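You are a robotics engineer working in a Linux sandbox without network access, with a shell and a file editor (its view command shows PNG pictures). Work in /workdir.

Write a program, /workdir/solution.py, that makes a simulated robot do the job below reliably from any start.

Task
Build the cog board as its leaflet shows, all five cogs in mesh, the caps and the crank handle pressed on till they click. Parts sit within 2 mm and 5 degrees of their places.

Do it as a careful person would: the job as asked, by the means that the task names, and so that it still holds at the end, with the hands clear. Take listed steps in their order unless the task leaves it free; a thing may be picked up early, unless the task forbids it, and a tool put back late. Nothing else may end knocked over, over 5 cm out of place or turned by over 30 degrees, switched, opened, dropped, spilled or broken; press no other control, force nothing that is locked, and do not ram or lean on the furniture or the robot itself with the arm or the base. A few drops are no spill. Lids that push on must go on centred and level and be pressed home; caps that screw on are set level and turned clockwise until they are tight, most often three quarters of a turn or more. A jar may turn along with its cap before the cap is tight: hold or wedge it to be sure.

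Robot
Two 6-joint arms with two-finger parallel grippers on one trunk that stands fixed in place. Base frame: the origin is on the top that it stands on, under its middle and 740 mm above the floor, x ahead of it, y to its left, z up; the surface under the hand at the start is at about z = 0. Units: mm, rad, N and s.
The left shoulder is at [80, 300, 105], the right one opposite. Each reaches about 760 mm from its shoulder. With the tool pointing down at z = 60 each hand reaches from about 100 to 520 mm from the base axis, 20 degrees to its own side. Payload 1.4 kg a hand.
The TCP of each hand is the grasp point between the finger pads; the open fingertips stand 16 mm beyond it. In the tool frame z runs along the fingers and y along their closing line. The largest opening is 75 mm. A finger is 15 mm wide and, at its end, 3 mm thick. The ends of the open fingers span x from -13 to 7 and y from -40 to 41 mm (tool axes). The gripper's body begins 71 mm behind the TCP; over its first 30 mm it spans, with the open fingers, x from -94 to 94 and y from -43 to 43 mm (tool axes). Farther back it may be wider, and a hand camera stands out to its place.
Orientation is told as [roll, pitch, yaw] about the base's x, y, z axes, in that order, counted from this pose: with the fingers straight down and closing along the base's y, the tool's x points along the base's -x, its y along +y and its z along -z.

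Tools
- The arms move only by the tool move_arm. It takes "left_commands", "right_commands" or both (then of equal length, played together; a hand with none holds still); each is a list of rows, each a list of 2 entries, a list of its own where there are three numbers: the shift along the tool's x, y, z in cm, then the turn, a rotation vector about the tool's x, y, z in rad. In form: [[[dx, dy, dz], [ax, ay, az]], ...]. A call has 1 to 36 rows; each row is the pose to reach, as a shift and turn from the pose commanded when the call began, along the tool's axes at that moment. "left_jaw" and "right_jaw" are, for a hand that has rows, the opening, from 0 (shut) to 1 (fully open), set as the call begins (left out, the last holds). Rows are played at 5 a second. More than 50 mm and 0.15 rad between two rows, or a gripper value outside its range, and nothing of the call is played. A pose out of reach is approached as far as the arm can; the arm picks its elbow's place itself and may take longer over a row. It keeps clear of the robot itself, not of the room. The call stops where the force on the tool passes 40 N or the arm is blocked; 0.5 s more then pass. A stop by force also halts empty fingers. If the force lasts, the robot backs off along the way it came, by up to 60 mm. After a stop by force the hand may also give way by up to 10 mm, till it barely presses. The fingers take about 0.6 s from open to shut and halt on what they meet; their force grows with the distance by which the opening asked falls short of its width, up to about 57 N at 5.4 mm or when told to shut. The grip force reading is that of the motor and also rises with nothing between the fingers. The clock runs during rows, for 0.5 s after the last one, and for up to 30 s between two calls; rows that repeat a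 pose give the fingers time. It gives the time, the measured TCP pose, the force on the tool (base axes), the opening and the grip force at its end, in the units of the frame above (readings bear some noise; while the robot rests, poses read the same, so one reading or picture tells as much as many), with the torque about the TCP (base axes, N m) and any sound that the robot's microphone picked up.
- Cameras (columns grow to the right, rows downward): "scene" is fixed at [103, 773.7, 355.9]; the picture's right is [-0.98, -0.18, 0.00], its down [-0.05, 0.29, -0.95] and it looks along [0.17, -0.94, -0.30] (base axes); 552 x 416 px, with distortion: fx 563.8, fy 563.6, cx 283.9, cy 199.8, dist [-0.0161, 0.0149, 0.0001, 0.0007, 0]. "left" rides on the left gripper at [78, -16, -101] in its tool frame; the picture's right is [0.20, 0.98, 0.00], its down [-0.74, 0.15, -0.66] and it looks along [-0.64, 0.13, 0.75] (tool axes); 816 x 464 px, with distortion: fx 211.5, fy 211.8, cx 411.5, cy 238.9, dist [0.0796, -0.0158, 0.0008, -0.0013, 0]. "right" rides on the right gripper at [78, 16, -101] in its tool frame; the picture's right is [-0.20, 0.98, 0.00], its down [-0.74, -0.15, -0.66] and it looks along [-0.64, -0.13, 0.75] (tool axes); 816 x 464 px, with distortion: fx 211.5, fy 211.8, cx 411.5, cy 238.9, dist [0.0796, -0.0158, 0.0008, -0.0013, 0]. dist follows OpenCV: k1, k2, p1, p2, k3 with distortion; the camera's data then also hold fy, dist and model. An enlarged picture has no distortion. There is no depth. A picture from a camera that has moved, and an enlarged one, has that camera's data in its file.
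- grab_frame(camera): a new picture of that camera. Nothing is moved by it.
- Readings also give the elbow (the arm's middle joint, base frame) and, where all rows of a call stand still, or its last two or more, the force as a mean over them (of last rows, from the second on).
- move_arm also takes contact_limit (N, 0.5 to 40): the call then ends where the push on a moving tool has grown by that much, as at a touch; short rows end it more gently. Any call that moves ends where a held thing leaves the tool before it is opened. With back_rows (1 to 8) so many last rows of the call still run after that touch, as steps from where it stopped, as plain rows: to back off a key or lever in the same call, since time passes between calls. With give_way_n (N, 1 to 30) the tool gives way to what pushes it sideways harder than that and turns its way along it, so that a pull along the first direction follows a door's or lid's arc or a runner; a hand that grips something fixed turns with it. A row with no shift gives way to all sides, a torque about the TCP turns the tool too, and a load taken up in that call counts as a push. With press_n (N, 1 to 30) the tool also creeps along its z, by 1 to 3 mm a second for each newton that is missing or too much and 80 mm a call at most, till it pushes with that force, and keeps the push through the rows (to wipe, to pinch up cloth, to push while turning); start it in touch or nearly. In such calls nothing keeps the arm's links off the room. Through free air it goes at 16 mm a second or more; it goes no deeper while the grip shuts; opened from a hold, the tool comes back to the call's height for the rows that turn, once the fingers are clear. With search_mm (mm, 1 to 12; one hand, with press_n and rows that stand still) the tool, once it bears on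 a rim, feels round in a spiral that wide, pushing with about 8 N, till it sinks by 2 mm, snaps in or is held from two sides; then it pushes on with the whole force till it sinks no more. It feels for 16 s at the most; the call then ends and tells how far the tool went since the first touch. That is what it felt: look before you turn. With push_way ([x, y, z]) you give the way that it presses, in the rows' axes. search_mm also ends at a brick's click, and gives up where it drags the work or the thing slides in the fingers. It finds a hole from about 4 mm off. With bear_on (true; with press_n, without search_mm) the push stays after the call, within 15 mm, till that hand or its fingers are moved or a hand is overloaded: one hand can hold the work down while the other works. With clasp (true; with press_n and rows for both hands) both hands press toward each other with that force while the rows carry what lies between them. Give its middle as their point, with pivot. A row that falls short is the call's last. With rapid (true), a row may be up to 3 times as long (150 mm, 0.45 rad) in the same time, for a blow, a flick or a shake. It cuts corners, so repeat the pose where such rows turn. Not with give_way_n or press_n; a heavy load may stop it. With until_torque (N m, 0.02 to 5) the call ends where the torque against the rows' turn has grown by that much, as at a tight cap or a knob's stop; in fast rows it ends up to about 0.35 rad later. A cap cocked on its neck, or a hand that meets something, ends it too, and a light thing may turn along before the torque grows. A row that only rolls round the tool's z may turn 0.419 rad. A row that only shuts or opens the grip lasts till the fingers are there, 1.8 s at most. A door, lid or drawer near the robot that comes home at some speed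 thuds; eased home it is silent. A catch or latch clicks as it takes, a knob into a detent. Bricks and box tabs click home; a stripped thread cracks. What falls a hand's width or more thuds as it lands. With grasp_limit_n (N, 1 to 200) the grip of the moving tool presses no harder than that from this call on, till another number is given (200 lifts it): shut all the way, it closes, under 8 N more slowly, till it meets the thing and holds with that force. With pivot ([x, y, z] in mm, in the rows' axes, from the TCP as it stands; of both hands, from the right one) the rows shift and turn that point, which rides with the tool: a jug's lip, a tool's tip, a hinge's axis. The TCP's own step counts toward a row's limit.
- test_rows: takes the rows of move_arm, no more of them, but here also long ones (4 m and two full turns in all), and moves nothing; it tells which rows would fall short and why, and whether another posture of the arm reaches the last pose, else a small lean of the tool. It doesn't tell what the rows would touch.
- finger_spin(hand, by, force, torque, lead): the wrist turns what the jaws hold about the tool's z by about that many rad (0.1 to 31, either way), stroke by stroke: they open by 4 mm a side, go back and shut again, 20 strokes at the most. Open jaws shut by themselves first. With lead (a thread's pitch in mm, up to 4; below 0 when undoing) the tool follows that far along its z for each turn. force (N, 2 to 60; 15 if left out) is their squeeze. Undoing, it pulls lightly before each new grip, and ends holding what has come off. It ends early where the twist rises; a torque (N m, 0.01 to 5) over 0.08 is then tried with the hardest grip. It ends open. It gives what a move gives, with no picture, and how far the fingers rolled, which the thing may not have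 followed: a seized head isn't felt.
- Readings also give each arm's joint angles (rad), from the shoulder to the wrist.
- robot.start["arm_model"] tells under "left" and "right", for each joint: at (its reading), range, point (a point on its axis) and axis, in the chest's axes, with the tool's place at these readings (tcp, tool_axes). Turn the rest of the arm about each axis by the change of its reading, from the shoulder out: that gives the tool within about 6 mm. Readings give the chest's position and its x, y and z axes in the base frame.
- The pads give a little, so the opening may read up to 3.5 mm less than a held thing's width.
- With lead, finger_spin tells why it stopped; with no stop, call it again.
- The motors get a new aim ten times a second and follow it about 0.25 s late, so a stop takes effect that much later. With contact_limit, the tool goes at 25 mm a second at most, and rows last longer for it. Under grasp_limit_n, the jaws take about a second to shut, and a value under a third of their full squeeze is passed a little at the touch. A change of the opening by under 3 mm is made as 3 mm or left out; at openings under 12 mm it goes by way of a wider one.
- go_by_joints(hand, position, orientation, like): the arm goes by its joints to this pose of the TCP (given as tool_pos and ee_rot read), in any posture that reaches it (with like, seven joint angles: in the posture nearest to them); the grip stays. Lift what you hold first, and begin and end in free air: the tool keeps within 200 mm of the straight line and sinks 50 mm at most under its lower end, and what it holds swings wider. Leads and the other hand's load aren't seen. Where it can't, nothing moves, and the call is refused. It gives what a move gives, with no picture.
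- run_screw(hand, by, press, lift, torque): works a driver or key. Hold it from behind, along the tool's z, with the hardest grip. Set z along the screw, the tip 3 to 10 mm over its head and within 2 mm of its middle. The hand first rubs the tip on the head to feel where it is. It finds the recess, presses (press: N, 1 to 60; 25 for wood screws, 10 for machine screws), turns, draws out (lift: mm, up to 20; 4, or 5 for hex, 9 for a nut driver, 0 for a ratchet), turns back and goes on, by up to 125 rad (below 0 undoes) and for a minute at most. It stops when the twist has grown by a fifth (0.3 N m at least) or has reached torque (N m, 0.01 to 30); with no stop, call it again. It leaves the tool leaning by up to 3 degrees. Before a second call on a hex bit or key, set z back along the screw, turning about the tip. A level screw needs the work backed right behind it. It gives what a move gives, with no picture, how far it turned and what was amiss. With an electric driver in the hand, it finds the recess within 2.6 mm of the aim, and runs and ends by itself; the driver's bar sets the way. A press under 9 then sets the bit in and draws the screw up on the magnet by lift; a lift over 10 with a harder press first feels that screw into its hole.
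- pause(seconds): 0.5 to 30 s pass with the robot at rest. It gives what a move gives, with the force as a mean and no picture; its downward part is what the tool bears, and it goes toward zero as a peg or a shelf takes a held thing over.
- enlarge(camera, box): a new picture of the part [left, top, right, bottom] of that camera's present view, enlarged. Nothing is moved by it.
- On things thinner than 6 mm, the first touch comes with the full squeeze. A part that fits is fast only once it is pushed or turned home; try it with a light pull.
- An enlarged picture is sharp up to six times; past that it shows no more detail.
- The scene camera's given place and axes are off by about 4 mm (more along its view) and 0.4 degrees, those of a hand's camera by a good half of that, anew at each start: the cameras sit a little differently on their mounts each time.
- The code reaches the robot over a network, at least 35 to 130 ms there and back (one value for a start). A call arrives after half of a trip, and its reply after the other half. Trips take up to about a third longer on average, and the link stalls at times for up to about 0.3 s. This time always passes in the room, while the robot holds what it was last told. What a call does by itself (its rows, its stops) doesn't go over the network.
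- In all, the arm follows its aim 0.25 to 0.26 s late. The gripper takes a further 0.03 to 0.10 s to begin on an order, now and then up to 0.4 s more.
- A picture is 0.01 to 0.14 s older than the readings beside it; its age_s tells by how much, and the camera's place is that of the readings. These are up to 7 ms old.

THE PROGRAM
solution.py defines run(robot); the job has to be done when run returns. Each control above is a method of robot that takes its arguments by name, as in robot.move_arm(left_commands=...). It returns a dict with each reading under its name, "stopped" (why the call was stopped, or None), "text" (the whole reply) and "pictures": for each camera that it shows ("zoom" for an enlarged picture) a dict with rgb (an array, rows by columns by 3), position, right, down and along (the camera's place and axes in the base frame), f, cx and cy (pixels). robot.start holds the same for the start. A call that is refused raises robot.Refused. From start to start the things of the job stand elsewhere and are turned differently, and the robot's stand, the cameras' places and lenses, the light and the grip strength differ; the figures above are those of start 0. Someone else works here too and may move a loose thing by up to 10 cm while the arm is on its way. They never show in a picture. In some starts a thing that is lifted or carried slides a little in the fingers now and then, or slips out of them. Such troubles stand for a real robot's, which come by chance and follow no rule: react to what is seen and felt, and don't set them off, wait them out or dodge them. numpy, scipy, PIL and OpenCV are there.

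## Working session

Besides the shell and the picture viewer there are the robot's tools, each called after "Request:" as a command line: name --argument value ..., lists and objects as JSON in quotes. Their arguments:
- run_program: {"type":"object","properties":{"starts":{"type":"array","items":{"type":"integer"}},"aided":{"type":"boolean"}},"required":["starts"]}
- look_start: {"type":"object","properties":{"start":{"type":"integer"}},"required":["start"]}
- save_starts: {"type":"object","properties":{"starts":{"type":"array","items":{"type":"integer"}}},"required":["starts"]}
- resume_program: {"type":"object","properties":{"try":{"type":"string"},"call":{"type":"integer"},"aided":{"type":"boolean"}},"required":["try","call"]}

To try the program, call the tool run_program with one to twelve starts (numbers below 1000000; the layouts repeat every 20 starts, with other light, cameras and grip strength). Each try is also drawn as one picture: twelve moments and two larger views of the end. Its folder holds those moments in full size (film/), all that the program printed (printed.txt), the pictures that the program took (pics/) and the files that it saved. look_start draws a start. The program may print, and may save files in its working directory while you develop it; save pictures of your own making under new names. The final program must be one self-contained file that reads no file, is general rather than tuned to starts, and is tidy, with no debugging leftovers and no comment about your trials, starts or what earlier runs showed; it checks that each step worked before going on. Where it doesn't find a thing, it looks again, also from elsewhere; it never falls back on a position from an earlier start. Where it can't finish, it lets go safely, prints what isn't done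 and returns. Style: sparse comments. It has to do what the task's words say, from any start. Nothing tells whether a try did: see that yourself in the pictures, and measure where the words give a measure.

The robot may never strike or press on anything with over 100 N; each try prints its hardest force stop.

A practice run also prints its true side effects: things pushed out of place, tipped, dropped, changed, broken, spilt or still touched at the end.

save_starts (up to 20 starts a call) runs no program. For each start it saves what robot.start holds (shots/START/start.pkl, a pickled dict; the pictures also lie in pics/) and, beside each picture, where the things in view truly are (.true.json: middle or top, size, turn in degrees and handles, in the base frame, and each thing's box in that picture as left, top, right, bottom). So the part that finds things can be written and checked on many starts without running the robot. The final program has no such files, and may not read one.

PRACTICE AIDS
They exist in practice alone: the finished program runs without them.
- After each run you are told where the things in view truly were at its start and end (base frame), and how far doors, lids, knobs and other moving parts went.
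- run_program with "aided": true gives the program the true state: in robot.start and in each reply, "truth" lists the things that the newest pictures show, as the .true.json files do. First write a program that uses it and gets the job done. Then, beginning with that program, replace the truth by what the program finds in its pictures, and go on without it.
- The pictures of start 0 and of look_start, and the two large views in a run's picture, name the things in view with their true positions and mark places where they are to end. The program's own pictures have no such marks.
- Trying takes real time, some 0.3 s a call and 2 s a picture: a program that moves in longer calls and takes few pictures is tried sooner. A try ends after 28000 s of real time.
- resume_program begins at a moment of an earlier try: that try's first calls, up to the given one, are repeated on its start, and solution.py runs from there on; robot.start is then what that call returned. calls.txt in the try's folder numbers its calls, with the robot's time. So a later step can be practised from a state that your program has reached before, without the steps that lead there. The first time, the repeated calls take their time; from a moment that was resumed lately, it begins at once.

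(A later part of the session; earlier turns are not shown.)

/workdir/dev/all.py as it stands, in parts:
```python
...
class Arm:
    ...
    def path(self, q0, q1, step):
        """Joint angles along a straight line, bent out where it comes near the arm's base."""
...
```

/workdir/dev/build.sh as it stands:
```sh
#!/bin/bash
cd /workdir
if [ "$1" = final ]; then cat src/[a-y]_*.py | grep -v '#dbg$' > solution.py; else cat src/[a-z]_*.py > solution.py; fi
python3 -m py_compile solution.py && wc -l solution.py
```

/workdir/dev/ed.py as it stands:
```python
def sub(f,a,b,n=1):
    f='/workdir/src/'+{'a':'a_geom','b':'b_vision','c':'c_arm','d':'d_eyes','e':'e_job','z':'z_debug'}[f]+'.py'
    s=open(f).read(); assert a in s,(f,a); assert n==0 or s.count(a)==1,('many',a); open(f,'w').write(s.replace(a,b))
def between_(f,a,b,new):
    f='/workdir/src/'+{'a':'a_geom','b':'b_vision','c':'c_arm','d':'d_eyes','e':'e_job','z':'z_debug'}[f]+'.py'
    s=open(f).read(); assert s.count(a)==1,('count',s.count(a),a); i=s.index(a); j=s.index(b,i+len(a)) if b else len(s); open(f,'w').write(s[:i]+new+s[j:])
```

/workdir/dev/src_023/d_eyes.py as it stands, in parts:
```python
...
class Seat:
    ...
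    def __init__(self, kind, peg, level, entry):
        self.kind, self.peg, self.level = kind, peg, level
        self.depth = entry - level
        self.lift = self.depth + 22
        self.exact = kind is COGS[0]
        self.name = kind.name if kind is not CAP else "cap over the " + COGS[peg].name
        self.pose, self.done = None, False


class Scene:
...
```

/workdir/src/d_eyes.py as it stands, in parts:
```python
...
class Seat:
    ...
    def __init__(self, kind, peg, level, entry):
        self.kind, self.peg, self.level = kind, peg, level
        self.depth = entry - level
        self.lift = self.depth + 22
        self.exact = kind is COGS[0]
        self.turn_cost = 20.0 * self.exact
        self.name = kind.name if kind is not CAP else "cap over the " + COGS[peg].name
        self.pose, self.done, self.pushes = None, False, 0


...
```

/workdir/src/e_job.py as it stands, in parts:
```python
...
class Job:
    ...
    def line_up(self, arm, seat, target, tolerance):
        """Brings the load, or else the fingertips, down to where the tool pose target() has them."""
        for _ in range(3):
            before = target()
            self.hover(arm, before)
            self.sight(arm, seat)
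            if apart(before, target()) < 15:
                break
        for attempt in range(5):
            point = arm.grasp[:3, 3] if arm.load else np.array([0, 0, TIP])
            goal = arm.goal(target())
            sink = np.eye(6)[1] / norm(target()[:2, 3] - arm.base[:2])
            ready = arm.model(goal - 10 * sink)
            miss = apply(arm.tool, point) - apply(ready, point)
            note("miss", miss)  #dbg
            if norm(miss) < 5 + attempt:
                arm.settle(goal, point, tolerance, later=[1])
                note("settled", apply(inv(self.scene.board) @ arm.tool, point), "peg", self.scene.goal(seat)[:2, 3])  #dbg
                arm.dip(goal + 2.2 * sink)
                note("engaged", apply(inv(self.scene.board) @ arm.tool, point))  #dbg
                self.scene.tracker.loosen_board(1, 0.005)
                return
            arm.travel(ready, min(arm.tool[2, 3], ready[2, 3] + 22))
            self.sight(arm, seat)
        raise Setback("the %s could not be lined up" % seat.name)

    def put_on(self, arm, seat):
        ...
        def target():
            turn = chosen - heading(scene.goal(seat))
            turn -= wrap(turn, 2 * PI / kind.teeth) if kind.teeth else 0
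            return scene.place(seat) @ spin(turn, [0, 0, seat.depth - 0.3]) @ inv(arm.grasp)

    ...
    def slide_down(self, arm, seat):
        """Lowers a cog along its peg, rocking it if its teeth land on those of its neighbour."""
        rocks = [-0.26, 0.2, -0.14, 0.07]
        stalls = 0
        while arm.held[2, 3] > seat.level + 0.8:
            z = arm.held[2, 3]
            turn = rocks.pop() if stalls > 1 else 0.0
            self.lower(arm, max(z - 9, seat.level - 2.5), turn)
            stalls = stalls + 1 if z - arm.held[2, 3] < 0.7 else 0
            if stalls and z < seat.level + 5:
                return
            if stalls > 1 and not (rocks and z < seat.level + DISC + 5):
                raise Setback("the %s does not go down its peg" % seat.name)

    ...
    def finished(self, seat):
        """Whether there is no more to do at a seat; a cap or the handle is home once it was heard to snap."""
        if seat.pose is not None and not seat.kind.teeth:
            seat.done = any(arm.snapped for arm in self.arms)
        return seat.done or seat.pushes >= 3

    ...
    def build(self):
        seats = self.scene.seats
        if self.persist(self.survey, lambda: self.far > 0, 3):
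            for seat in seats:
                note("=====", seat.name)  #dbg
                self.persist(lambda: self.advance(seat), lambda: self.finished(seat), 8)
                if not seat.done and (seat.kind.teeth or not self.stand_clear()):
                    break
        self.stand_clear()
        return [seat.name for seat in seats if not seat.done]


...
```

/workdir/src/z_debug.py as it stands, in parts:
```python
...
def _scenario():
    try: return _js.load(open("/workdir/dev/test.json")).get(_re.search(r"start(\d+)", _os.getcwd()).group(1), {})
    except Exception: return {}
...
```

```bash
cd /workdir; cat > /tmp/e8.py <<'EOF'
import sys; sys.path.insert(0,'/workdir/dev')
from ed import *
sub('e','goal - 10 * sink','goal - 8.5 * sink')
sub('e','goal + 2.2 * sink','goal + 3.7 * sink')
sub('e','seat.depth - 0.3]','seat.depth + 1.2]')
sub('e','lambda: self.finished(seat), 8)','lambda: self.finished(seat), 10)')
sub('e','''        """Lowers a cog along its peg, rocking it if its teeth land on those of its neighbour."""
        rocks = [-0.26, 0.2, -0.14, 0.07]
''','''        """Lowers a cog along its peg; if its teeth keep landing on those of its neighbour, it is rocked."""
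        seat.tries += 1
        rocks = [-0.26, 0.2, -0.14, 0.07] if seat.tries > 2 else []
''')
sub('d','''        self.pose, self.done, self.pushes = None, False, 0
''','''        self.pose, self.done = None, False
        self.tries = self.pushes = 0
''')
EOF
python3 /tmp/e8.py; dev/build.sh
```

```text
1919 solution.py
```

Request:
run_program --starts '[106,107,300,302,303,304]'

```text
start 106: the program ran to its end; ended at 808 s after 622 calls; force stops 0; side effects: none; picture: runs/030_start106/film.png
truly, at the start (base frame, mm): cog board middle [290.0, -30.0, 29.0], turned -90.0 degrees; red cog middle [275.0, 250.0, 17.0], turned 142.0 degrees; yellow cog middle [261.0, -284.0, 17.0], turned -150.0 degrees; blue cog middle [405.0, 245.0, 17.0], turned 68.0 degrees; green cog middle [169.0, -355.0, 13.0], turned 138.0 degrees; orange cog middle [351.0, -288.0, 17.0], turned -2.0 degrees; white peg cap middle [250.0, 337.0, 13.0], turned -90.0 degrees; white peg cap middle [310.0, 337.0, 13.0], turned -90.0 degrees; white peg cap middle [370.0, 337.0, 13.0], turned -90.0 degrees; white peg cap middle [358.0, -378.0, 13.0], turned -86.0 degrees; white peg cap middle [434.0, -277.0, 13.0], turned -86.0 degrees; purple crank handle middle [440.0, -367.0, 27.0], turned -86.0 degrees; big cog tray middle [340.0, 275.0, 6.0], turned -90.0 degrees; small cog tray middle [349.0, -328.0, 6.0], turned -86.0 degrees; cog board leaflet middle [600.0, 78.0, 133.0], turned -88.0 degrees
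truly, at the end (base frame, mm): cog board middle [237.0, -95.0, 33.0], turned -99.0 degrees; red cog middle [242.0, -4.0, 36.0], turned -101.0 degrees; yellow cog middle [262.0, -61.0, 38.0], turned -36.0 degrees; blue cog middle [227.0, -105.0, 39.0], turned 38.0 degrees; green cog middle [250.0, -161.0, 41.0], turned 166.0 degrees; orange cog middle [215.0, -204.0, 42.0], turned -60.0 degrees; white peg cap middle [262.0, -61.0, 60.0], turned -87.0 degrees; white peg cap middle [243.0, -3.0, 59.0], turned -78.0 degrees; white peg cap middle [227.0, -104.0, 62.0], turned -100.0 degrees; white peg cap middle [215.0, -204.0, 65.0], turned -135.0 degrees; white peg cap middle [251.0, -160.0, 63.0], turned -88.0 degrees; purple crank handle middle [237.0, -29.0, 59.0], turned 5.0 degrees; small cog tray middle [349.0, -327.0, 6.0], turned -86.0 degrees; big cog tray middle [340.0, 275.0, 6.0], turned -90.0 degrees
scenario {'twist': {'0': 0.2, '1': 0.39, '2': 0.22, '3': -0.31, '4': 0.26}}
the yellow cog is not between the fingers
the yellow cog does not go down its peg
the blue cog does not go down its peg
the green cog does not go down its peg
the orange cog does not go down its peg
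the board is not in sight
the board is not in sight
the board is not in sight
the board is not in sight
the orange cog does not go down its peg
the board is not in sight
the board is not in sight
the board is not in sight
the cap over the red cog missed its pin
the board is not in sight
the board is not in sight
the board is not in sight
the board is not in sight
The cog board is built.
calls 622 cpu 45

start 107: the program ran to its end; ended at 613 s after 457 calls; force stops 0; side effects: none; picture: runs/030_start107/film.png
truly, at the start (base frame, mm): cog board middle [290.0, -130.0, 29.0], turned -90.0 degrees; red cog middle [275.0, 150.0, 17.0], turned 142.0 degrees; yellow cog middle [127.0, -482.0, 13.0], turned 49.0 degrees; blue cog middle [405.0, 145.0, 17.0], turned 68.0 degrees; green cog middle [275.0, -488.0, 17.0], turned -81.0 degrees; orange cog middle [362.0, -410.0, 17.0], turned -7.0 degrees; white peg cap middle [250.0, 237.0, 13.0], turned -90.0 degrees; white peg cap middle [310.0, 237.0, 13.0], turned -90.0 degrees; white peg cap middle [370.0, 237.0, 13.0], turned -90.0 degrees; white peg cap middle [360.0, -500.0, 13.0], turned -91.0 degrees; white peg cap middle [445.0, -406.0, 13.0], turned -91.0 degrees; purple crank handle middle [443.0, -496.0, 27.0], turned -91.0 degrees; big cog tray middle [340.0, 175.0, 6.0], turned -90.0 degrees; small cog tray middle [356.0, -450.0, 6.0], turned -91.0 degrees; cog board leaflet middle [603.0, 17.0, 133.0], turned -88.0 degrees
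truly, at the end (base frame, mm): cog board middle [290.0, -130.0, 29.0], turned -90.0 degrees; red cog middle [281.0, -39.0, 34.0], turned -90.0 degrees; yellow cog middle [310.0, -93.0, 34.0], turned 62.0 degrees; blue cog middle [282.0, -141.0, 34.0], turned -5.0 degrees; green cog middle [314.0, -193.0, 34.0], turned 66.0 degrees; orange cog middle [286.0, -242.0, 34.0], turned 100.0 degrees; white peg cap middle [310.0, -93.0, 57.0], turned 180.0 degrees; white peg cap middle [282.0, -141.0, 57.0], turned -167.0 degrees; white peg cap middle [281.0, -39.0, 57.0], turned -158.0 degrees; white peg cap middle [286.0, -241.0, 57.0], turned 1.0 degrees; white peg cap middle [314.0, -193.0, 57.0], turned 61.0 degrees; purple crank handle middle [281.0, -66.0, 56.0], turned 61.0 degrees; small cog tray middle [356.0, -450.0, 6.0], turned -91.0 degrees; big cog tray middle [340.0, 175.0, 6.0], turned -90.0 degrees
scenario {'twist': {'0': -0.3, '1': -0.25, '2': 0.15, '3': 0.2, '4': -0.17}}
the yellow cog does not go down its peg
the blue cog does not go down its peg
the green cog does not go down its peg
the orange cog does not go down its peg
The cog board is built.
calls 457 cpu 25

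start 300: the program ran to its end; ended at 440 s after 389 calls; force stops 0; side effects: none; picture: runs/030_start300/film.png
truly, at the start (base frame, mm): cog board middle [290.0, -130.0, 29.0], turned -90.0 degrees; red cog middle [275.0, 150.0, 17.0], turned 142.0 degrees; yellow cog middle [255.0, -380.0, 17.0], turned -154.0 degrees; blue cog middle [405.0, 145.0, 17.0], turned 68.0 degrees; green cog middle [99.0, -438.0, 13.0], turned -166.0 degrees; orange cog middle [345.0, -390.0, 17.0], turned -6.0 degrees; white peg cap middle [250.0, 237.0, 13.0], turned -90.0 degrees; white peg cap middle [310.0, 237.0, 13.0], turned -90.0 degrees; white peg cap middle [370.0, 237.0, 13.0], turned -90.0 degrees; white peg cap middle [345.0, -480.0, 13.0], turned -90.0 degrees; white peg cap middle [428.0, -385.0, 13.0], turned -90.0 degrees; purple crank handle middle [428.0, -475.0, 27.0], turned -90.0 degrees; big cog tray middle [340.0, 175.0, 6.0], turned -90.0 degrees; small cog tray middle [340.0, -430.0, 6.0], turned -90.0 degrees; cog board leaflet middle [598.0, -23.0, 133.0], turned -90.0 degrees
truly, at the end (base frame, mm): cog board middle [290.0, -130.0, 29.0], turned -90.0 degrees; red cog middle [280.0, -39.0, 34.0], turned -94.0 degrees; yellow cog middle [310.0, -93.0, 34.0], turned -21.0 degrees; blue cog middle [282.0, -141.0, 34.0], turned 42.0 degrees; green cog middle [314.0, -193.0, 34.0], turned 35.0 degrees; orange cog middle [285.0, -242.0, 34.0], turned 36.0 degrees; white peg cap middle [282.0, -141.0, 57.0], turned -150.0 degrees; white peg cap middle [310.0, -93.0, 57.0], turned -131.0 degrees; white peg cap middle [281.0, -39.0, 57.0], turned -128.0 degrees; white peg cap middle [286.0, -242.0, 57.0], turned -51.0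 degrees; white peg cap middle [314.0, -193.0, 57.0], turned 21.0 degrees; purple crank handle middle [279.0, -66.0, 56.0], turned 90.0 degrees; small cog tray middle [340.0, -430.0, 6.0], turned -90.0 degrees; big cog tray middle [340.0, 175.0, 6.0], turned -90.0 degrees
The cog board is built.
calls 389 cpu 20

start 302: the program ran to its end; ended at 427 s after 344 calls; force stops 0; side effects: none; picture: runs/030_start302/film.png
truly, at the start (base frame, mm): cog board middle [290.0, -130.0, 29.0], turned -90.0 degrees; red cog middle [275.0, 150.0, 17.0], turned 142.0 degrees; yellow cog middle [259.0, -473.0, 17.0], turned 162.0 degrees; blue cog middle [405.0, 145.0, 17.0], turned 68.0 degrees; green cog middle [149.0, -405.0, 13.0], turned 4.0 degrees; orange cog middle [353.0, -406.0, 17.0], turned -1.0 degrees; white peg cap middle [250.0, 237.0, 13.0], turned -90.0 degrees; white peg cap middle [310.0, 237.0, 13.0], turned -90.0 degrees; white peg cap middle [370.0, 237.0, 13.0], turned -90.0 degrees; white peg cap middle [360.0, -496.0, 13.0], turned -85.0 degrees; white peg cap middle [435.0, -395.0, 13.0], turned -85.0 degrees; purple crank handle middle [443.0, -484.0, 27.0], turned -85.0 degrees; big cog tray middle [340.0, 175.0, 6.0], turned -90.0 degrees; small cog tray middle [351.0, -447.0, 6.0], turned -85.0 degrees; cog board leaflet middle [595.0, 16.0, 133.0], turned -93.0 degrees
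truly, at the end (base frame, mm): cog board middle [290.0, -130.0, 29.0], turned -90.0 degrees; red cog middle [281.0, -39.0, 34.0], turned -91.0 degrees; yellow cog middle [310.0, -93.0, 34.0], turned -73.0 degrees; blue cog middle [281.0, -141.0, 34.0], turned -7.0 degrees; green cog middle [314.0, -193.0, 34.0], turned 33.0 degrees; orange cog middle [285.0, -242.0, 34.0], turned 39.0 degrees; white peg cap middle [281.0, -39.0, 57.0], turned -133.0 degrees; white peg cap middle [310.0, -93.0, 57.0], turned -152.0 degrees; white peg cap middle [282.0, -141.0, 57.0], turned -170.0 degrees; white peg cap middle [286.0, -242.0, 57.0], turned -44.0 degrees; white peg cap middle [314.0, -193.0, 57.0], turned 25.0 degrees; purple crank handle middle [280.0, -66.0, 56.0], turned 94.0 degrees; small cog tray middle [351.0, -447.0, 6.0], turned -85.0 degrees; big cog tray middle [340.0, 175.0, 6.0], turned -90.0 degrees
the blue cog is not between the fingers
The cog board is built.
calls 344 cpu 21

start 303: the program ran to its end; ended at 527 s after 386 calls; force stops 0; side effects: none; picture: runs/030_start303/film.png
truly, at the start (base frame, mm): cog board middle [290.0, 120.0, 29.0], turned -90.0 degrees; red cog middle [275.0, 400.0, 17.0], turned 142.0 degrees; yellow cog middle [254.0, -150.0, 17.0], turned -151.0 degrees; blue cog middle [405.0, 395.0, 17.0], turned 68.0 degrees; green cog middle [274.0, -258.0, 17.0], turned -155.0 degrees; orange cog middle [344.0, -155.0, 17.0], turned -3.0 degrees; white peg cap middle [250.0, 487.0, 13.0], turned -90.0 degrees; white peg cap middle [310.0, 487.0, 13.0], turned -90.0 degrees; white peg cap middle [370.0, 487.0, 13.0], turned -90.0 degrees; white peg cap middle [348.0, -245.0, 13.0], turned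 -87.0 degrees; white peg cap middle [427.0, -146.0, 13.0], turned -87.0 degrees; purple crank handle middle [431.0, -236.0, 27.0], turned -87.0 degrees; small cog tray middle [341.0, -195.0, 6.0], turned -87.0 degrees; big cog tray middle [340.0, 425.0, 6.0], turned -90.0 degrees; cog board leaflet middle [598.0, 232.0, 133.0], turned -90.0 degrees
truly, at the end (base frame, mm): cog board middle [290.0, 120.0, 29.0], turned -90.0 degrees; red cog middle [281.0, 211.0, 34.0], turned -90.0 degrees; yellow cog middle [310.0, 158.0, 34.0], turned -163.0 degrees; blue cog middle [282.0, 109.0, 34.0], turned 21.0 degrees; green cog middle [314.0, 57.0, 34.0], turned -114.0 degrees; orange cog middle [286.0, 8.0, 34.0], turned 10.0 degrees; white peg cap middle [310.0, 157.0, 57.0], turned -161.0 degrees; white peg cap middle [281.0, 211.0, 57.0], turned -140.0 degrees; white peg cap middle [282.0, 109.0, 57.0], turned -161.0 degrees; white peg cap middle [286.0, 8.0, 57.0], turned -54.0 degrees; purple crank handle middle [281.0, 185.0, 56.0], turned -3.0 degrees; big cog tray middle [340.0, 425.0, 6.0], turned -90.0 degrees; small cog tray middle [341.0, -195.0, 6.0], turned -87.0 degrees; cog board leaflet middle [598.0, 232.0, 133.0], turned -90.0 degrees
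The cog board is built.
calls 386 cpu 28

start 304: the program ran to its end; ended at 451 s after 349 calls; force stops 0; side effects: none; picture: runs/030_start304/film.png
truly, at the start (base frame, mm): cog board middle [290.0, -230.0, 29.0], turned -90.0 degrees; red cog middle [275.0, 50.0, 17.0], turned 142.0 degrees; yellow cog middle [276.0, -598.0, 17.0], turned 129.0 degrees; blue cog middle [405.0, 45.0, 17.0], turned 68.0 degrees; green cog middle [109.0, -505.0, 13.0], turned 62.0 degrees; orange cog middle [353.0, -494.0, 17.0], turned 4.0 degrees; white peg cap middle [250.0, 137.0, 13.0], turned -90.0 degrees; white peg cap middle [310.0, 137.0, 13.0], turned -90.0 degrees; white peg cap middle [370.0, 137.0, 13.0], turned -90.0 degrees; white peg cap middle [368.0, -583.0, 13.0], turned -80.0 degrees; white peg cap middle [434.0, -476.0, 13.0], turned -80.0 degrees; purple crank handle middle [449.0, -564.0, 27.0], turned -80.0 degrees; small cog tray middle [355.0, -535.0, 6.0], turned -80.0 degrees; big cog tray middle [340.0, 75.0, 6.0], turned -90.0 degrees
truly, at the end (base frame, mm): cog board middle [290.0, -230.0, 29.0], turned -90.0 degrees; red cog middle [281.0, -139.0, 34.0], turned -91.0 degrees; yellow cog middle [309.0, -193.0, 34.0], turned -73.0 degrees; blue cog middle [281.0, -241.0, 34.0], turned 46.0 degrees; green cog middle [313.0, -293.0, 34.0], turned 106.0 degrees; orange cog middle [286.0, -342.0, 34.0], turned 67.0 degrees; white peg cap middle [282.0, -241.0, 57.0], turned -132.0 degrees; white peg cap middle [310.0, -193.0, 57.0], turned -131.0 degrees; white peg cap middle [281.0, -139.0, 57.0], turned -120.0 degrees; white peg cap middle [286.0, -342.0, 57.0], turned -52.0 degrees; white peg cap middle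 [314.0, -293.0, 57.0], turned 0.0 degrees; purple crank handle middle [280.0, -166.0, 56.0], turned 81.0 degrees; small cog tray middle [355.0, -535.0, 6.0], turned -80.0 degrees; big cog tray middle [340.0, 75.0, 6.0], turned -90.0 degrees
The cog board is built.
calls 349 cpu 20
```

```bash
cd /workdir; ls; wc -l src/*.py; ls runs | tail -8; cat dev/test.json
```

```text
__pycache__
dev
pics
runs
shots
solution.py
src
start0
  134 src/a_geom.py
  475 src/b_vision.py
  333 src/c_arm.py
  306 src/d_eyes.py
  582 src/e_job.py
   89 src/z_debug.py
 1919 total
029_start253
029_start257
030_start106
030_start107
030_start300
030_start302
030_start303
030_start304
{"100": {"drop": {"1": [0.0, 65, 0, 0], "5": [0.0, 55, 0, 0], "10": [0.0, 75, 0, 0]}, "weak": ["6", "10"]}, "101": {"drop": {"6": [0.0, 90, 1.1, 0], "10": [0.0, 100, 0.8, 0]}, "blind": {"2": 1}}, "102": {"drop": {"2": [0.35, 115, 0, 0], "8": [0.3, 110, 1.1, 1.57], "10": [0.3, 120, 0.8, -1.57]}}, "103": {"drop": {"3": [0.6, 115, 0, 0], "7": [0.8, 110, 0.3, 0]}, "weak": ["9"]}, "104": {"drop": {"4": [0.75, 115, 0, 0], "9": [0.2, 110, 1.2, -1.0], "10": [0.6, 125, 0.3, 0]}}, "105": {"drop": {"0": [0.55, 115, 0, 0], "5": [0.3, 100, 1.2, 0.7]}, "blind": {"3": 3}}, "106": {"twist": {"0": 0.2, "1": 0.39, "2": 0.22, "3": -0.31, "4": 0.26}}, "107": {"twist": {"0": -0.3, "1": -0.25, "2": 0.15, "3": 0.2, "4": -0.17}}}
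```

```bash
cd /workdir; ls runs/030_start106 | head -60; cat runs/030_start106/log.txt | head -150
```

```text
calls.txt
d005_01_mount.jpg
d007_02_mount.jpg
d009_03_noboard.jpg
d014_04_mount.jpg
d016_05_mount.jpg
d019_06_noboard.jpg
d036_07_pegs.jpg
d036_08_pegs.jpg
d036_09_pegs.jpg
d036_10_pegs.jpg
d050_11_pegs.jpg
d050_12_pegs.jpg
d050_13_pegs.jpg
d050_14_pegs.jpg
d050_15_pegs.jpg
d050_16_pegs.jpg
d050_17_pegs.jpg
d050_18_pegs.jpg
d054_19_red.jpg
d058_20_red.jpg
d061_21_red.jpg
d066_22_load.jpg
d069_23_load.jpg
d081_24_red.jpg
d081_25_red.jpg
d084_26_red.jpg
d086_27_red.jpg
d095_28_load.jpg
d098_29_load.jpg
d111_30_red.jpg
d116_31_yellow.jpg
d119_32_yellow.jpg
d127_33_yellow.jpg
d131_34_yellow.jpg
d134_35_yellow.jpg
d139_36_load.jpg
d139_37_red.jpg
d142_38_load.jpg
d142_39_red.jpg
d164_40_load.jpg
d164_41_red.jpg
d167_42_load.jpg
d167_43_red.jpg
d179_44_yellow.jpg
d183_45_blue.jpg
d185_46_blue.jpg
d192_47_load.jpg
d192_48_yellow.jpg
d195_49_load.jpg
d195_50_yellow.jpg
d211_51_load.jpg
d211_52_yellow.jpg
d214_53_load.jpg
d214_54_yellow.jpg
d227_55_blue.jpg
d232_56_green.jpg
d235_57_green.jpg
d241_58_load.jpg
d241_59_blue.jpg
[5 6s] mount left 0.95 [99] [ 1.12  5.09 -2.27  0.    0.   -0.  ]
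[7 8s] mount left 0.98 [407] [ 1.44  5.14 -2.93  0.    0.    0.  ]
[9 13s] board left False [78 43] [80 43] doubt 57.2 surprise 1.4 [0.97 0.79 2.76]
[9 13s] board left False [79  0] [82  0] doubt 57.2 surprise 1.2 [1.45 0.97 4.29]
[11 16s] board left True [219  63] [220  63] doubt 55.8 surprise 1.4 [0.33 0.16 0.4 ]
[11 16s] board left False [220   9] [221  80] doubt 55.8 surprise 1.3 [0.33 0.18 0.42]
[13 19s] board left True [75 67] [75 69] doubt 7.7 surprise 2.7 [0.91 0.59 1.01]
[14 19s] mount right 0.94 [92] [ 4.08 -0.06 -1.95  0.    0.   -0.  ]
[16 21s] mount right 0.99 [405] [ 4.31 -0.19 -2.23  0.   -0.   -0.  ]
[19 27s] board right False [129   0] [129   0] doubt 35.3 surprise 1.3 [1.59 1.18 3.36]
[19 27s] board right False [129   0] [129   0] doubt 36.6 surprise 1.2 [1.59 1.18 3.37]
[19 27s] board right False [129   0] [129   0] doubt 56.4 surprise 0.9 [1.64 1.22 3.48]
[19 27s] board right False [129   0] [130  70] doubt 56.4 surprise 0.9 [1.65 1.22 3.48]
[21 30s] board right True [187  91] [237  94] doubt 32.3 surprise 1.5 [0.18 0.13 0.29]
[23 32s] board right True [125   0] [125   0] doubt 6.1 surprise 2.2 [0.89 0.38 1.31]
[25 36s] board right True [258  59] [260  75] doubt 4.9 surprise 1.8 [0.2  0.07 0.12]
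[26 36s] board right True [635 224] [637 234] doubt 0.8 surprise 1.2 [0.11 0.03 0.07]
[28 39s] board right True [212  26] [224  28] doubt 2.3 surprise 2.1 [0.07 0.13 0.13]
[29 39s] board right True [576  70] [623  94] doubt 0.8 surprise 2.4 [0.04 0.05 0.06]
[32 48s] board left True [253  91] [256  91] doubt 5.6 surprise 3.4 [0.15 0.11 0.09]
[33 48s] board left True [621  93] [623  93] doubt 0.8 surprise 0.8 [0.08 0.05 0.05]
[35 51s] board left True [204  91] [206  97] doubt 2.3 surprise 2.0 [0.07 0.18 0.16]
[36 51s] board left True [555 147] [557 157] doubt 0.9 surprise 1.4 [0.03 0.11 0.1 ]
[36 51s] pegs [  -8.96   90.86   19.6    37.06   -8.23  -11.52   23.98  -63.16   -4.57 -111.66] [60.91 55.99 60.86 56.28] [3 4 4 4 1]
[39 62s] board right True [199  62] [199  62] doubt 1.8 surprise 1.7 [0.15 0.15 0.27]
[40 62s] board right True [578 191] [578 191] doubt 0.8 surprise 2.1 [0.08 0.08 0.14]
[42 65s] board right True [297  96] [305  96] doubt 1.7 surprise 1.7 [0.12 0.08 0.09]
[43 65s] board right True [681 241] [727 242] doubt 0.7 surprise 1.0 [0.06 0.04 0.05]
[46 74s] board left True [191   0] [193   0] doubt 1.7 surprise 1.8 [0.17 0.21 0.39]
[47 74s] board left True [519   0] [519   0] doubt 0.9 surprise 1.0 [0.11 0.12 0.24]
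[49 77s] board left True [260 118] [265 119] doubt 1.6 surprise 3.3 [0.08 0.09 0.1 ]
[50 77s] board left True [660 279] [671 296] doubt 0.7 surprise 0.8 [0.04 0.05 0.06]
[50 77s] pegs [  -9.09   90.71   19.58   37.04   -8.29  -11.43   23.72  -63.16   -4.1  -111.45] [60.85 55.91 60.83 55.73] [6 8 8 8 4]
[50 77s] things red 1.09 280 251 | blu 1.10 410 245 | whi 1.07 251 338 | whi 0.99 312 338 | whi 0.97 376 341 | ora 1.07 351 -287 | whi 1.02 436 -276 | pur 1.11 443 -366 | yel 1.11 259 -282 | whi 1.11 358 -378 | gre 1.00 167 -353
[50 77s] ===== red cog
[51 77s] route red cog 1.3 left 15 0.15 [280.17 251.5    2.3 ]
[54 83s] measure red cog 0.98 [610] [276.16 251.72   3.6 ] lean 0.1 [0.03 0.06 0.13]
[54 83s] pin 6 -0.5 [-0.5 -0.5  1. ]
[55 83s] route red cog 2.2 left 270 0.00 [276.16 251.72   3.6 ]
[58 89s] measure red cog 0.97 [630] [276.3  252.21   4.41] lean 0.1 [0.03 0.05 0.13]
[58 89s] pin 6 -0.5 [-0.5 -0.5  1. ]
[61 92s] measure red cog 0.99 [548] [277.24 252.35   4.89] lean 0.2 [0.03 0.03 0.1 ]
[63 95s] grip red cog 20.70 [-0.38  0.44 28.64]
[66 101s] load red cog 0.96 [366] surprise 1.5 [ 0.83  0.2   0.96 -0.45  0.21  0.06] [0.04 0.05 0.14]
[66 101s] pin 0 1.0 [0. 0. 1.]
[66 101s] board left True [378  57  95] [378  58 136] doubt 2.5 surprise 1.1 [0.06 0.05 0.16]
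[66 101s] miss [-2.92  0.96 21.88]
[69 104s] load red cog 0.95 [407] surprise 0.7 [ 0.01 -0.03  0.    0.16  0.05  0.03] [0.03 0.04 0.12]
[69 104s] pin 0 1.0 [0. 0. 1.]
[69 104s] board left True [415  86 119] [415  86 147] doubt 1.2 surprise 2.2 [0.05 0.04 0.11]
[69 104s] miss [-0.41  0.45 -0.56]
[70 105s] settled [-8.2  90.03 67.22] peg [-9.09 90.71]
[71 106s] dipped -7.6 [ 0.2  1.1 -0.5]
[71 106s] engaged [-9.81 91.48 52.29]
[72 108s] lower 43.3 0.00 [-8.82 90.98 41.57] lean 0.1 [ 1.9 -1.   0.5]
[73 109s] lower 39.6 0.20 [-8.44 90.91 37.45] lean 0.2 [ 1.9 -1.6 -1. ]
[73 109s] TESTTWIST 0.20
[74 110s] lower 28.5 0.00 [-8.42 91.06 28.21] lean 0.2 [ 0.3  0.2 -0.2]
[75 112s] lower 19.2 0.00 [-8.29 91.46 22.08] lean 0.2 [ 1.  -0.9  4.9]
[76 113s] lower 18.5 0.00 [-8.29 91.46 21.98] lean 0.2 [ 0.7 -0.2  4.3]
[81 118s] board left True [529 288 127] [533 292 152] doubt 2.1 surprise 1.4 [0.05 0.05 0.1 ]
[81 118s] measure red cog 0.24 [671] [281.03  63.01  20.55] lean 2.1 [0.08 0.13 0.35]
[81 118s] measure red cog 0.87 [670] [281.03  63.37  20.8 ] lean 0.1 [0.03 0.06 0.16]
[81 118s] pin 0 1.0 [-0.5 -0.5  1. ]
[81 118s] seat red cog [-0.25  0.5  -0.21] lean 0.1 turn 11.7
[81 118s] route red cog 1.4 left 315 0.15 [281.03  63.37  21.01]
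[84 123s] measure red cog 0.93 [600] [280.45  61.77  21.03] lean 0.2 [0.03 0.05 0.12]
[84 123s] pin 12 -0.5 [-0.46 -0.46  0.92]
[86 126s] measure red cog 0.96 [491] [280.29  61.54  21.14] lean 0.1 [0.03 0.03 0.1 ]
[92 132s] grip red cog 20.40 [ 2.92  0.04 30.24]
[95 134s] load red cog 0.98 [332] surprise 1.6 [ 1.72  0.12 -0.43 -0.07  0.35 -0.19] [0.03 0.04 0.13]
[95 134s] pin 0 0.0 [-0.04  0.    0.  ]
[95 134s] board left True [466 269 120] [472 271 135] doubt 1.7 surprise 2.2 [0.03 0.05 0.07]
[95 134s] miss [ 1.03  0.21 21.61]
[98 137s] load red cog 0.98 [366] surprise 0.2 [ 0.06 -0.02 -0.06  0.02  0.01 -0.05] [0.03 0.04 0.12]
[98 137s] pin 0 0.0 [-0.08 -0.04  0.  ]
[98 137s] board left True [493 287 115] [494 289 123] doubt 1.1 surprise 0.9 [0.02 0.05 0.06]
[98 137s] miss [ 0.   -0.76 -1.9 ]
[100 139s] settled [-8.92 90.24 65.49] peg [-9.07 90.74]
[101 140s] dipped 4.9 [ 0.2  0.7 -0.2]
[102 142s] dipped -7.7 [-1.3  1.2 -0.1]
[102 142s] engaged [-10.07  92.17  52.22]
[103 143s] lower 43.2 0.00 [-9.56 91.83 41.41] lean 0.5 [ 2.2 -3.1  0.7]
[104 144s] lower 32.4 0.00 [-9.41 91.83 32.04] lean 0.1 [ 0.8 -0.2 -0.3]
[105 146s] lower 23.0 0.00 [-10.19  92.35  22.78] lean 0.2 [0.4 0.2 0.4]
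[106 147s] lower 18.5 0.00 [-10.    92.17  21.09] lean 0.0 [ 1.2 -1.3  5. ]
[111 152s] board left True [582 318 175] [585 326 218] doubt 2.0 surprise 0.6 [0.03 0.06 0.06]
[111 152s] measure red cog 0.95 [667] [281.63  62.61  20.67] lean 0.2 [0.03 0.06 0.14]
[111 152s] pin 0 0.9166667 [-0.46 -0.46  0.92]
[111 152s] seat red cog [ 0.23 -0.03 -0.33] lean 0.2 turn 1.2
[111 152s] ===== yellow cog
[112 152s] route yellow cog 1.7 right 345 0.15 [ 259.53 -282.99    2.3 ]
[116 159s] measure yellow cog 0.99 [408] [ 260.29 -282.98    4.39] lean 0.4 [0.03 0.11 0.23]
[119 162s] measure yellow cog 0.00 [365] [ 260.29 -282.98    4.39] lean 0.4 [1.5 1.5 1.5]
[119 162s] SETBACK the yellow cog is not between the fingers
[124 168s] route yellow cog 1.9 right 30 0.30 [ 260.29 -282.98    4.39]
[127 171s] measure yellow cog 0.98 [355] [ 271.22 -371.41    4.95] lean 0.4 [0.11 0.1  0.18]
[128 171s] route yellow cog 1.9 right 315 0.30 [ 271.22 -371.41    4.95]
[131 176s] measure yellow cog 0.99 [393] [ 272.26 -372.69    5.13] lean 0.3 [0.03 0.1  0.21]
[134 179s] measure yellow cog 0.98 [377] [ 273.96 -372.2     5.29] lean 0.6 [0.03 0.04 0.16]
[136 182s] grip yellow cog 19.50 [ 5.49  0.48 29.81]
[139 188s] load yellow cog 0.90 [182] surprise 5.1 [-0.9   0.13 -0.64  0.73  0.39  8.06] [0.07 0.07 0.29]
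[139 188s] load yellow cog 0.91 [181] surprise 2.6 [-0.96  0.05 -0.47  0.92  0.68  8.34] [0.06 0.08 0.31]
[139 188s] board right True [384 129 139] [403 129 159] doubt 1.9 surprise 3.0 [0.04 0.07 0.13]
[139 188s] measure red cog 0.94 [333] [280.97  62.99  20.74] lean 0.3 [0.09 0.11 0.28]
[139 188s] pin 0 1.0 [0.21 0.67 1.  ]
[139 188s] seat red cog [-0.07  0.91 -0.27] lean 0.4 turn -0.0
[139 188s] miss [-1.87  2.01 23.6 ]
[142 191s] load yellow cog 0.97 [217] surprise 1.0 [ 0.03 -0.11 -0.03  1.82 -0.09  0.51] [0.04 0.06 0.21]
[142 191s] board right True [344 154 124] [458 154 138] doubt 1.3 surprise 2.7 [0.04 0.05 0.09]
[142 191s] measure red cog 0.91 [317] [281.24  63.03  20.87] lean 0.4 [0.11 0.09 0.33]
[142 191s] pin 0 1.0 [0.54 0.92 1.  ]
[142 191s] seat red cog [-0.09  1.19 -0.14] lean 0.4 turn -0.0
[142 191s] miss [-2.33 -1.91 -3.  ]
[147 196s] settled [20.28 37.9  74.81] peg [19.58 36.8 ]
[148 197s] dipped 9.2 [ 0.  -0.3  0.8]
[149 198s] dipped 2.4 [-0.1 -0.8  1. ]
[150 200s] dipped -7.5 [ 0.  -0.6  0.7]
[150 200s] engaged [19.17 36.17 51.8 ]
[151 201s] lower 42.8 0.00 [20.14 37.51 40.28] lean 0.1 [2.5 2.4 0.3]
[152 203s] lower 38.3 0.39 [19.62 37.76 39.61] lean 0.4 [-2.7 -1.6 -1. ]
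[152 203s] TESTTWIST 0.39
[153 204s] lower 30.6 0.00 [19.86 38.12 33.6 ] lean 0.5 [ 0.  -0.9  1.4]
[154 206s] lower 24.6 0.00 [19.96 38.17 33.34] lean 0.5 [ 0.3 -1.4  6.3]
[155 207s] lower 24.3 0.00 [20.03 38.24 32.6 ] lean 0.5 [0.3 0.  6.9]
[156 209s] lower 23.6 0.00 [20.1  38.32 32.55] lean 0.5 [ 0.8 -0.2  8.6]
[157 210s] lower 23.5 0.00 [20.18 38.41 32.55] lean 0.6 [-0.2 -0.9  8.2]
[157 210s] SETBACK the yellow cog does not go down its peg
[164 220s] load yellow cog 0.31 [180] surprise 2.8 [ 0.76 -0.74  2.43 -0.09  0.15  1.32] [0.08 0.12 0.43]
[164 220s] load yellow cog 0.40 [163] surprise 3.6 [-0.08 -0.25  4.03 -0.05 14.06 14.38] [0.08 0.1  0.52]
[164 220s] load yellow cog 0.96 [181] surprise 0.5 [ -0.65  -0.07   0.45  -6.4   -1.62 -22.04] [0.05 0.1  0.26]
[164 220s] board right True [375  91 159] [429  92 160] doubt 2.3 surprise 1.9 [0.03 0.06 0.1 ]
[164 220s] measure red cog 0.89 [227] [279.88  63.12  20.73] lean 0.3 [0.1  0.17 0.42]
[164 220s] pin 0 1.0 [0.17 0.92 1.  ]
[164 220s] seat red cog [-0.39  1.03 -0.28] lean 0.3 turn 0.1
[164 220s] miss [-0.84  0.84 21.8 ]
[167 223s] load yellow cog 0.97 [220] surprise 0.7 [ 0.23  0.17 -0.33 -0.23  0.38 -0.13] [0.04 0.07 0.2 ]
[167 223s] board right True [367 155 115] [482 155 122] doubt 1.4 surprise 1.1 [0.04 0.05 0.09]
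[167 223s] measure red cog 0.92 [304] [280.27  63.49  20.83] lean 0.3 [0.12 0.1  0.36]
[167 223s] pin 0 1.0 [0.71 0.75 1.  ]
[167 223s] seat red cog [-0.22  1.27 -0.18] lean 0.3 turn -0.0
[167 223s] miss [-0.87 -2.   -4.37]
[168 224s] settled [20.35 36.87 60.78] peg [19.67 36.72]
[169 226s] dipped 3.6 [-1.1 -1.3 -0.4]
[170 227s] dipped -11.5 [-1.4 -1.2 -0.9]
[170 227s] engaged [20.2  36.78 51.93]
[171 228s] lower 42.9 0.00 [20.37 36.77 39.57] lean 0.5 [2.4 2.5 0.3]
[172 230s] lower 30.6 0.00 [20.66 37.1  32.3 ] lean 0.2 [1.7 2.3 0.5]
[173 231s] lower 23.3 0.00 [20.83 37.25 25.44] lean 0.1 [-0.1  0.7  0.5]
[174 232s] lower 18.5 0.00 [20.63 36.96 21.51] lean 0.2 [ 0.9 -0.1  5.4]
```

```bash
cd /workdir; grep -n -E "SETBACK|board .* False|=====|moved|seat " runs/030_start106/log.txt | sed -n 8,120p; ls runs/030_start106 | grep noboard
```

```text
35:[50 77s] ===== red cog
65:[81 118s] seat red cog [-0.25  0.5  -0.21] lean 0.1 turn 11.7
90:[111 152s] seat red cog [ 0.23 -0.03 -0.33] lean 0.2 turn 1.2
91:[111 152s] ===== yellow cog
95:[119 162s] SETBACK the yellow cog is not between the fingers
107:[139 188s] seat red cog [-0.07  0.91 -0.27] lean 0.4 turn -0.0
113:[142 191s] seat red cog [-0.09  1.19 -0.14] lean 0.4 turn -0.0
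128:[157 210s] SETBACK the yellow cog does not go down its peg
135:[164 220s] seat red cog [-0.39  1.03 -0.28] lean 0.3 turn 0.1
141:[167 223s] seat red cog [-0.22  1.27 -0.18] lean 0.3 turn -0.0
153:[179 237s] seat yellow cog [ 0.01  0.48 -0.32] lean 0.2 turn 0.2
154:[179 237s] ===== blue cog
162:[192 258s] seat yellow cog [ 0.44 -0.23 -0.47] lean 0.8 turn 0.1
167:[195 260s] seat yellow cog [ 0.72 -0.42 -0.56] lean 0.3 turn -0.1
179:[204 272s] SETBACK the blue cog does not go down its peg
184:[211 281s] seat yellow cog [ 0.83 -0.55  0.19] lean 0.5 turn 4.3
189:[214 283s] seat yellow cog [ 0.85 -0.53  0.01] lean 0.3 turn -0.0
200:[227 298s] seat blue cog [ 0.26  0.26 -0.06] lean 0.1 turn -0.5
201:[227 298s] ===== green cog
209:[241 319s] seat blue cog [-0.31  0.77  0.37] lean 0.3 turn 0.0
214:[244 322s] seat blue cog [-0.28  1.2  -0.17] lean 0.4 turn -0.1
227:[252 334s] SETBACK the green cog does not go down its peg
232:[259 344s] seat blue cog [-0.29  0.44 -0.11] lean 0.8 turn -0.0
237:[262 347s] seat blue cog [-0.15  0.43 -0.02] lean 0.5 turn -0.1
248:[272 359s] seat green cog [-0.05 -0.58 -0.55] lean 0.6 turn 0.1
249:[272 359s] ===== orange cog
262:[286 376s] seat green cog [-0.14 -0.04  0.27] lean 0.4 turn -0.1
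274:[296 389s] SETBACK the orange cog does not go down its peg
278:[303 398s] board right False [19  0  5] [387  32  59] doubt 2.2 surprise 0.6 [0.22 0.36 0.47]
279:[303 398s] board right False [24  0 10] [355  17 105] doubt 10.0 surprise 3.1 [0.19 0.26 0.36]
280:[303 398s] board right False [363  32  42] [440  69 181] doubt 46.6 surprise 7.7 [0.11 0.05 0.09]
281:[303 398s] board right False [321  72   7] [439 323  82] doubt 46.6 surprise 1.8 [0.22 0.08 0.33]
282:[303 398s] SETBACK the board is not in sight
284:[310 408s] board right False [81 77 10] [503 116  90] doubt 2.3 surprise 1.3 [0.18 0.15 0.31]
285:[310 408s] board right False [84 71 10] [499 114  95] doubt 10.0 surprise 1.0 [0.21 0.16 0.36]
286:[310 408s] board right False [283  76  52] [420 162 166] doubt 46.6 surprise 2.1 [0.09 0.08 0.21]
287:[310 408s] board right False [301   0  12] [441   0 209] doubt 46.6 surprise 2.3 [0.21 0.18 0.3 ]
288:[310 408s] SETBACK the board is not in sight
290:[317 419s] board right False [25  0  2] [320   0  49] doubt 2.4 surprise 0.7 [0.43 0.44 0.6 ]
291:[317 419s] board right False [24  0  0] [324   0  39] doubt 10.0 surprise 0.9 [0.74 0.59 0.94]
292:[317 419s] board right False [346   0  39] [402   0 188] doubt 46.6 surprise 6.6 [0.16 0.16 0.24]
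293:[317 419s] board right False [344 134   7] [402 216 124] doubt 46.6 surprise 6.2 [0.2  0.19 0.32]
294:[317 419s] SETBACK the board is not in sight
296:[324 431s] board right False [46 29  8] [484  64  55] doubt 2.5 surprise 3.1 [0.22 0.29 0.71]
297:[324 431s] board right False [72 16 14] [473  64 101] doubt 10.0 surprise 1.9 [0.18 0.23 0.55]
298:[324 431s] board right False [413  59 115] [483  81 164] doubt 46.6 surprise 10.3 [0.04 0.06 0.09]
299:[324 431s] board right False [402   0   1] [482  79 100] doubt 46.6 surprise 9.0 [0.08 0.13 0.12]
300:[324 431s] SETBACK the board is not in sight
302:[331 441s] board right False [42 68  6] [492 122  98] doubt 2.3 surprise 1.6 [0.38 0.2  0.34]
303:[331 441s] board right False [73 46  9] [479 115 102] doubt 10.0 surprise 1.8 [0.14 0.18 0.21]
305:[331 441s] board right False [388   2  10] [443  93 218] doubt 46.6 surprise 4.7 [0.21 0.11 0.13]
329:[345 458s] SETBACK the orange cog does not go down its peg
331:[354 467s] board right False [362  16  36] [484  17  50] doubt 2.4 surprise 9.9 [0.06 0.09 0.11]
332:[354 467s] board right False [360  16  35] [484  17  49] doubt 10.0 surprise 9.5 [0.06 0.09 0.11]
333:[354 467s] board right False [358  18  36] [484  20  49] doubt 46.6 surprise 9.5 [0.06 0.09 0.11]
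334:[354 467s] board right False [384  10   9] [485 357  56] doubt 46.6 surprise 9.7 [0.06 0.17 0.11]
335:[354 467s] SETBACK the board is not in sight
339:[363 478s] seat green cog [0.13 2.32 1.07] lean 1.5 turn -1.8
344:[366 480s] seat green cog [0.18 1.89 0.75] lean 1.4 turn -1.9
356:[380 496s] seat orange cog [-0.22  0.2   0.51] lean 0.9 turn -0.1
357:[380 496s] ===== cap over the red cog
363:[393 513s] board left False [503 335  97] [564 346 147] doubt 1.8 surprise 10.8 [0.04 0.05 0.09]
364:[393 513s] board left False [550 335 107] [563 346 148] doubt 9.9 surprise 11.4 [0.04 0.04 0.07]
365:[393 513s] board left False [550 335 103] [564 346 159] doubt 46.6 surprise 11.6 [0.04 0.04 0.07]
366:[393 513s] board left False [533  51  22] [567 112 193] doubt 46.6 surprise 10.8 [0.07 0.04 0.08]
367:[393 513s] SETBACK the board is not in sight
369:[400 524s] board left False [526 154  72] [539 154  95] doubt 1.9 surprise 10.9 [0.03 0.08 0.05]
370:[400 524s] board left False [526 154  73] [539 154  95] doubt 9.9 surprise 10.7 [0.03 0.08 0.05]
371:[400 524s] board left False [523 154  72] [539 154  93] doubt 46.6 surprise 10.9 [0.03 0.08 0.05]
372:[400 524s] board left False [514   0   7] [538   0 122] doubt 46.6 surprise 10.2 [0.05 0.09 0.07]
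373:[400 524s] SETBACK the board is not in sight
389:[423 553s] SETBACK the cap over the red cog missed its pin
391:[430 564s] board left False [447 265 111] [492 273 128] doubt 2.4 surprise 9.8 [0.07 0.05 0.19]
405:[449 585s] ===== cap over the yellow cog
411:[462 601s] board left False [374  12  86] [382  13 107] doubt 2.4 surprise 9.8 [0.05 0.05 0.13]
412:[462 601s] board left False [334   7  19] [381  21 102] doubt 10.0 surprise 5.8 [0.1  0.12 0.23]
413:[462 601s] board left False [316   6  47] [363  23 201] doubt 46.6 surprise 5.5 [0.07 0.09 0.23]
414:[462 601s] board left False [323   5  18] [375  70 194] doubt 46.6 surprise 5.3 [0.11 0.11 0.26]
415:[462 601s] SETBACK the board is not in sight
417:[469 611s] board left False [505 115  70] [508 115 167] doubt 2.4 surprise 11.0 [0.06 0.04 0.06]
418:[469 611s] board left False [505 115  77] [507 115 170] doubt 10.0 surprise 10.9 [0.06 0.04 0.06]
419:[469 611s] board left False [503 113  89] [506 114 205] doubt 46.6 surprise 10.8 [0.07 0.04 0.07]
420:[469 611s] board left False [463  58  13] [506 104 163] doubt 46.6 surprise 9.7 [0.13 0.05 0.08]
421:[469 611s] SETBACK the board is not in sight
426:[479 624s] board left False [338 162   3] [384 175  21] doubt 1.1 surprise 2.4 [0.15 0.07 0.21]
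427:[479 624s] board left False [340 156   4] [385 173  21] doubt 9.8 surprise 1.2 [0.16 0.07 0.2 ]
429:[479 624s] board left False [327   0  20] [377  25 124] doubt 46.6 surprise 2.1 [0.08 0.07 0.26]
444:[495 643s] ===== cap over the blue cog
450:[508 662s] board left False [517   0  65] [520   0 101] doubt 2.5 surprise 9.9 [0.04 0.09 0.13]
451:[508 662s] board left False [521   0  68] [522   0 104] doubt 10.0 surprise 9.4 [0.04 0.08 0.13]
452:[508 662s] board left False [513   0  70] [515   0 128] doubt 46.6 surprise 9.2 [0.04 0.09 0.13]
453:[508 662s] board left False [518  17   7] [521 135 125] doubt 46.6 surprise 9.3 [0.05 0.11 0.15]
454:[508 662s] SETBACK the board is not in sight
456:[515 673s] board left False [433  60  57] [435  62 116] doubt 2.4 surprise 10.3 [0.1  0.06 0.07]
457:[515 673s] board left False [432  60  57] [434  62 116] doubt 10.0 surprise 9.7 [0.1  0.06 0.07]
458:[515 673s] board left False [378  61  65] [380  62 308] doubt 46.6 surprise 9.5 [0.08 0.06 0.07]
459:[515 673s] board left False [385  79  17] [426 172 239] doubt 46.6 surprise 8.0 [0.12 0.07 0.09]
460:[515 673s] SETBACK the board is not in sight
465:[525 686s] board left False [301  74  78] [443  90 112] doubt 1.0 surprise 4.0 [0.08 0.04 0.12]
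478:[537 699s] ===== cap over the green cog
497:[564 734s] ===== cap over the orange cog
516:[592 765s] ===== handle
525:[603 781s] seat red cog [ 0.06  1.14 -0.56] lean 1.0 turn -1.5
531:[606 784s] seat red cog [ 0.05  0.57 -0.09] lean 0.4 turn 0.2
d009_03_noboard.jpg
d019_06_noboard.jpg
d303_76_noboard.jpg
d310_78_noboard.jpg
d317_80_noboard.jpg
d324_82_noboard.jpg
d354_96_noboard.jpg
d393_05_noboard.jpg
d400_07_noboard.jpg
d462_15_noboard.jpg
d469_17_noboard.jpg
d508_24_noboard.jpg
d515_26_noboard.jpg
```

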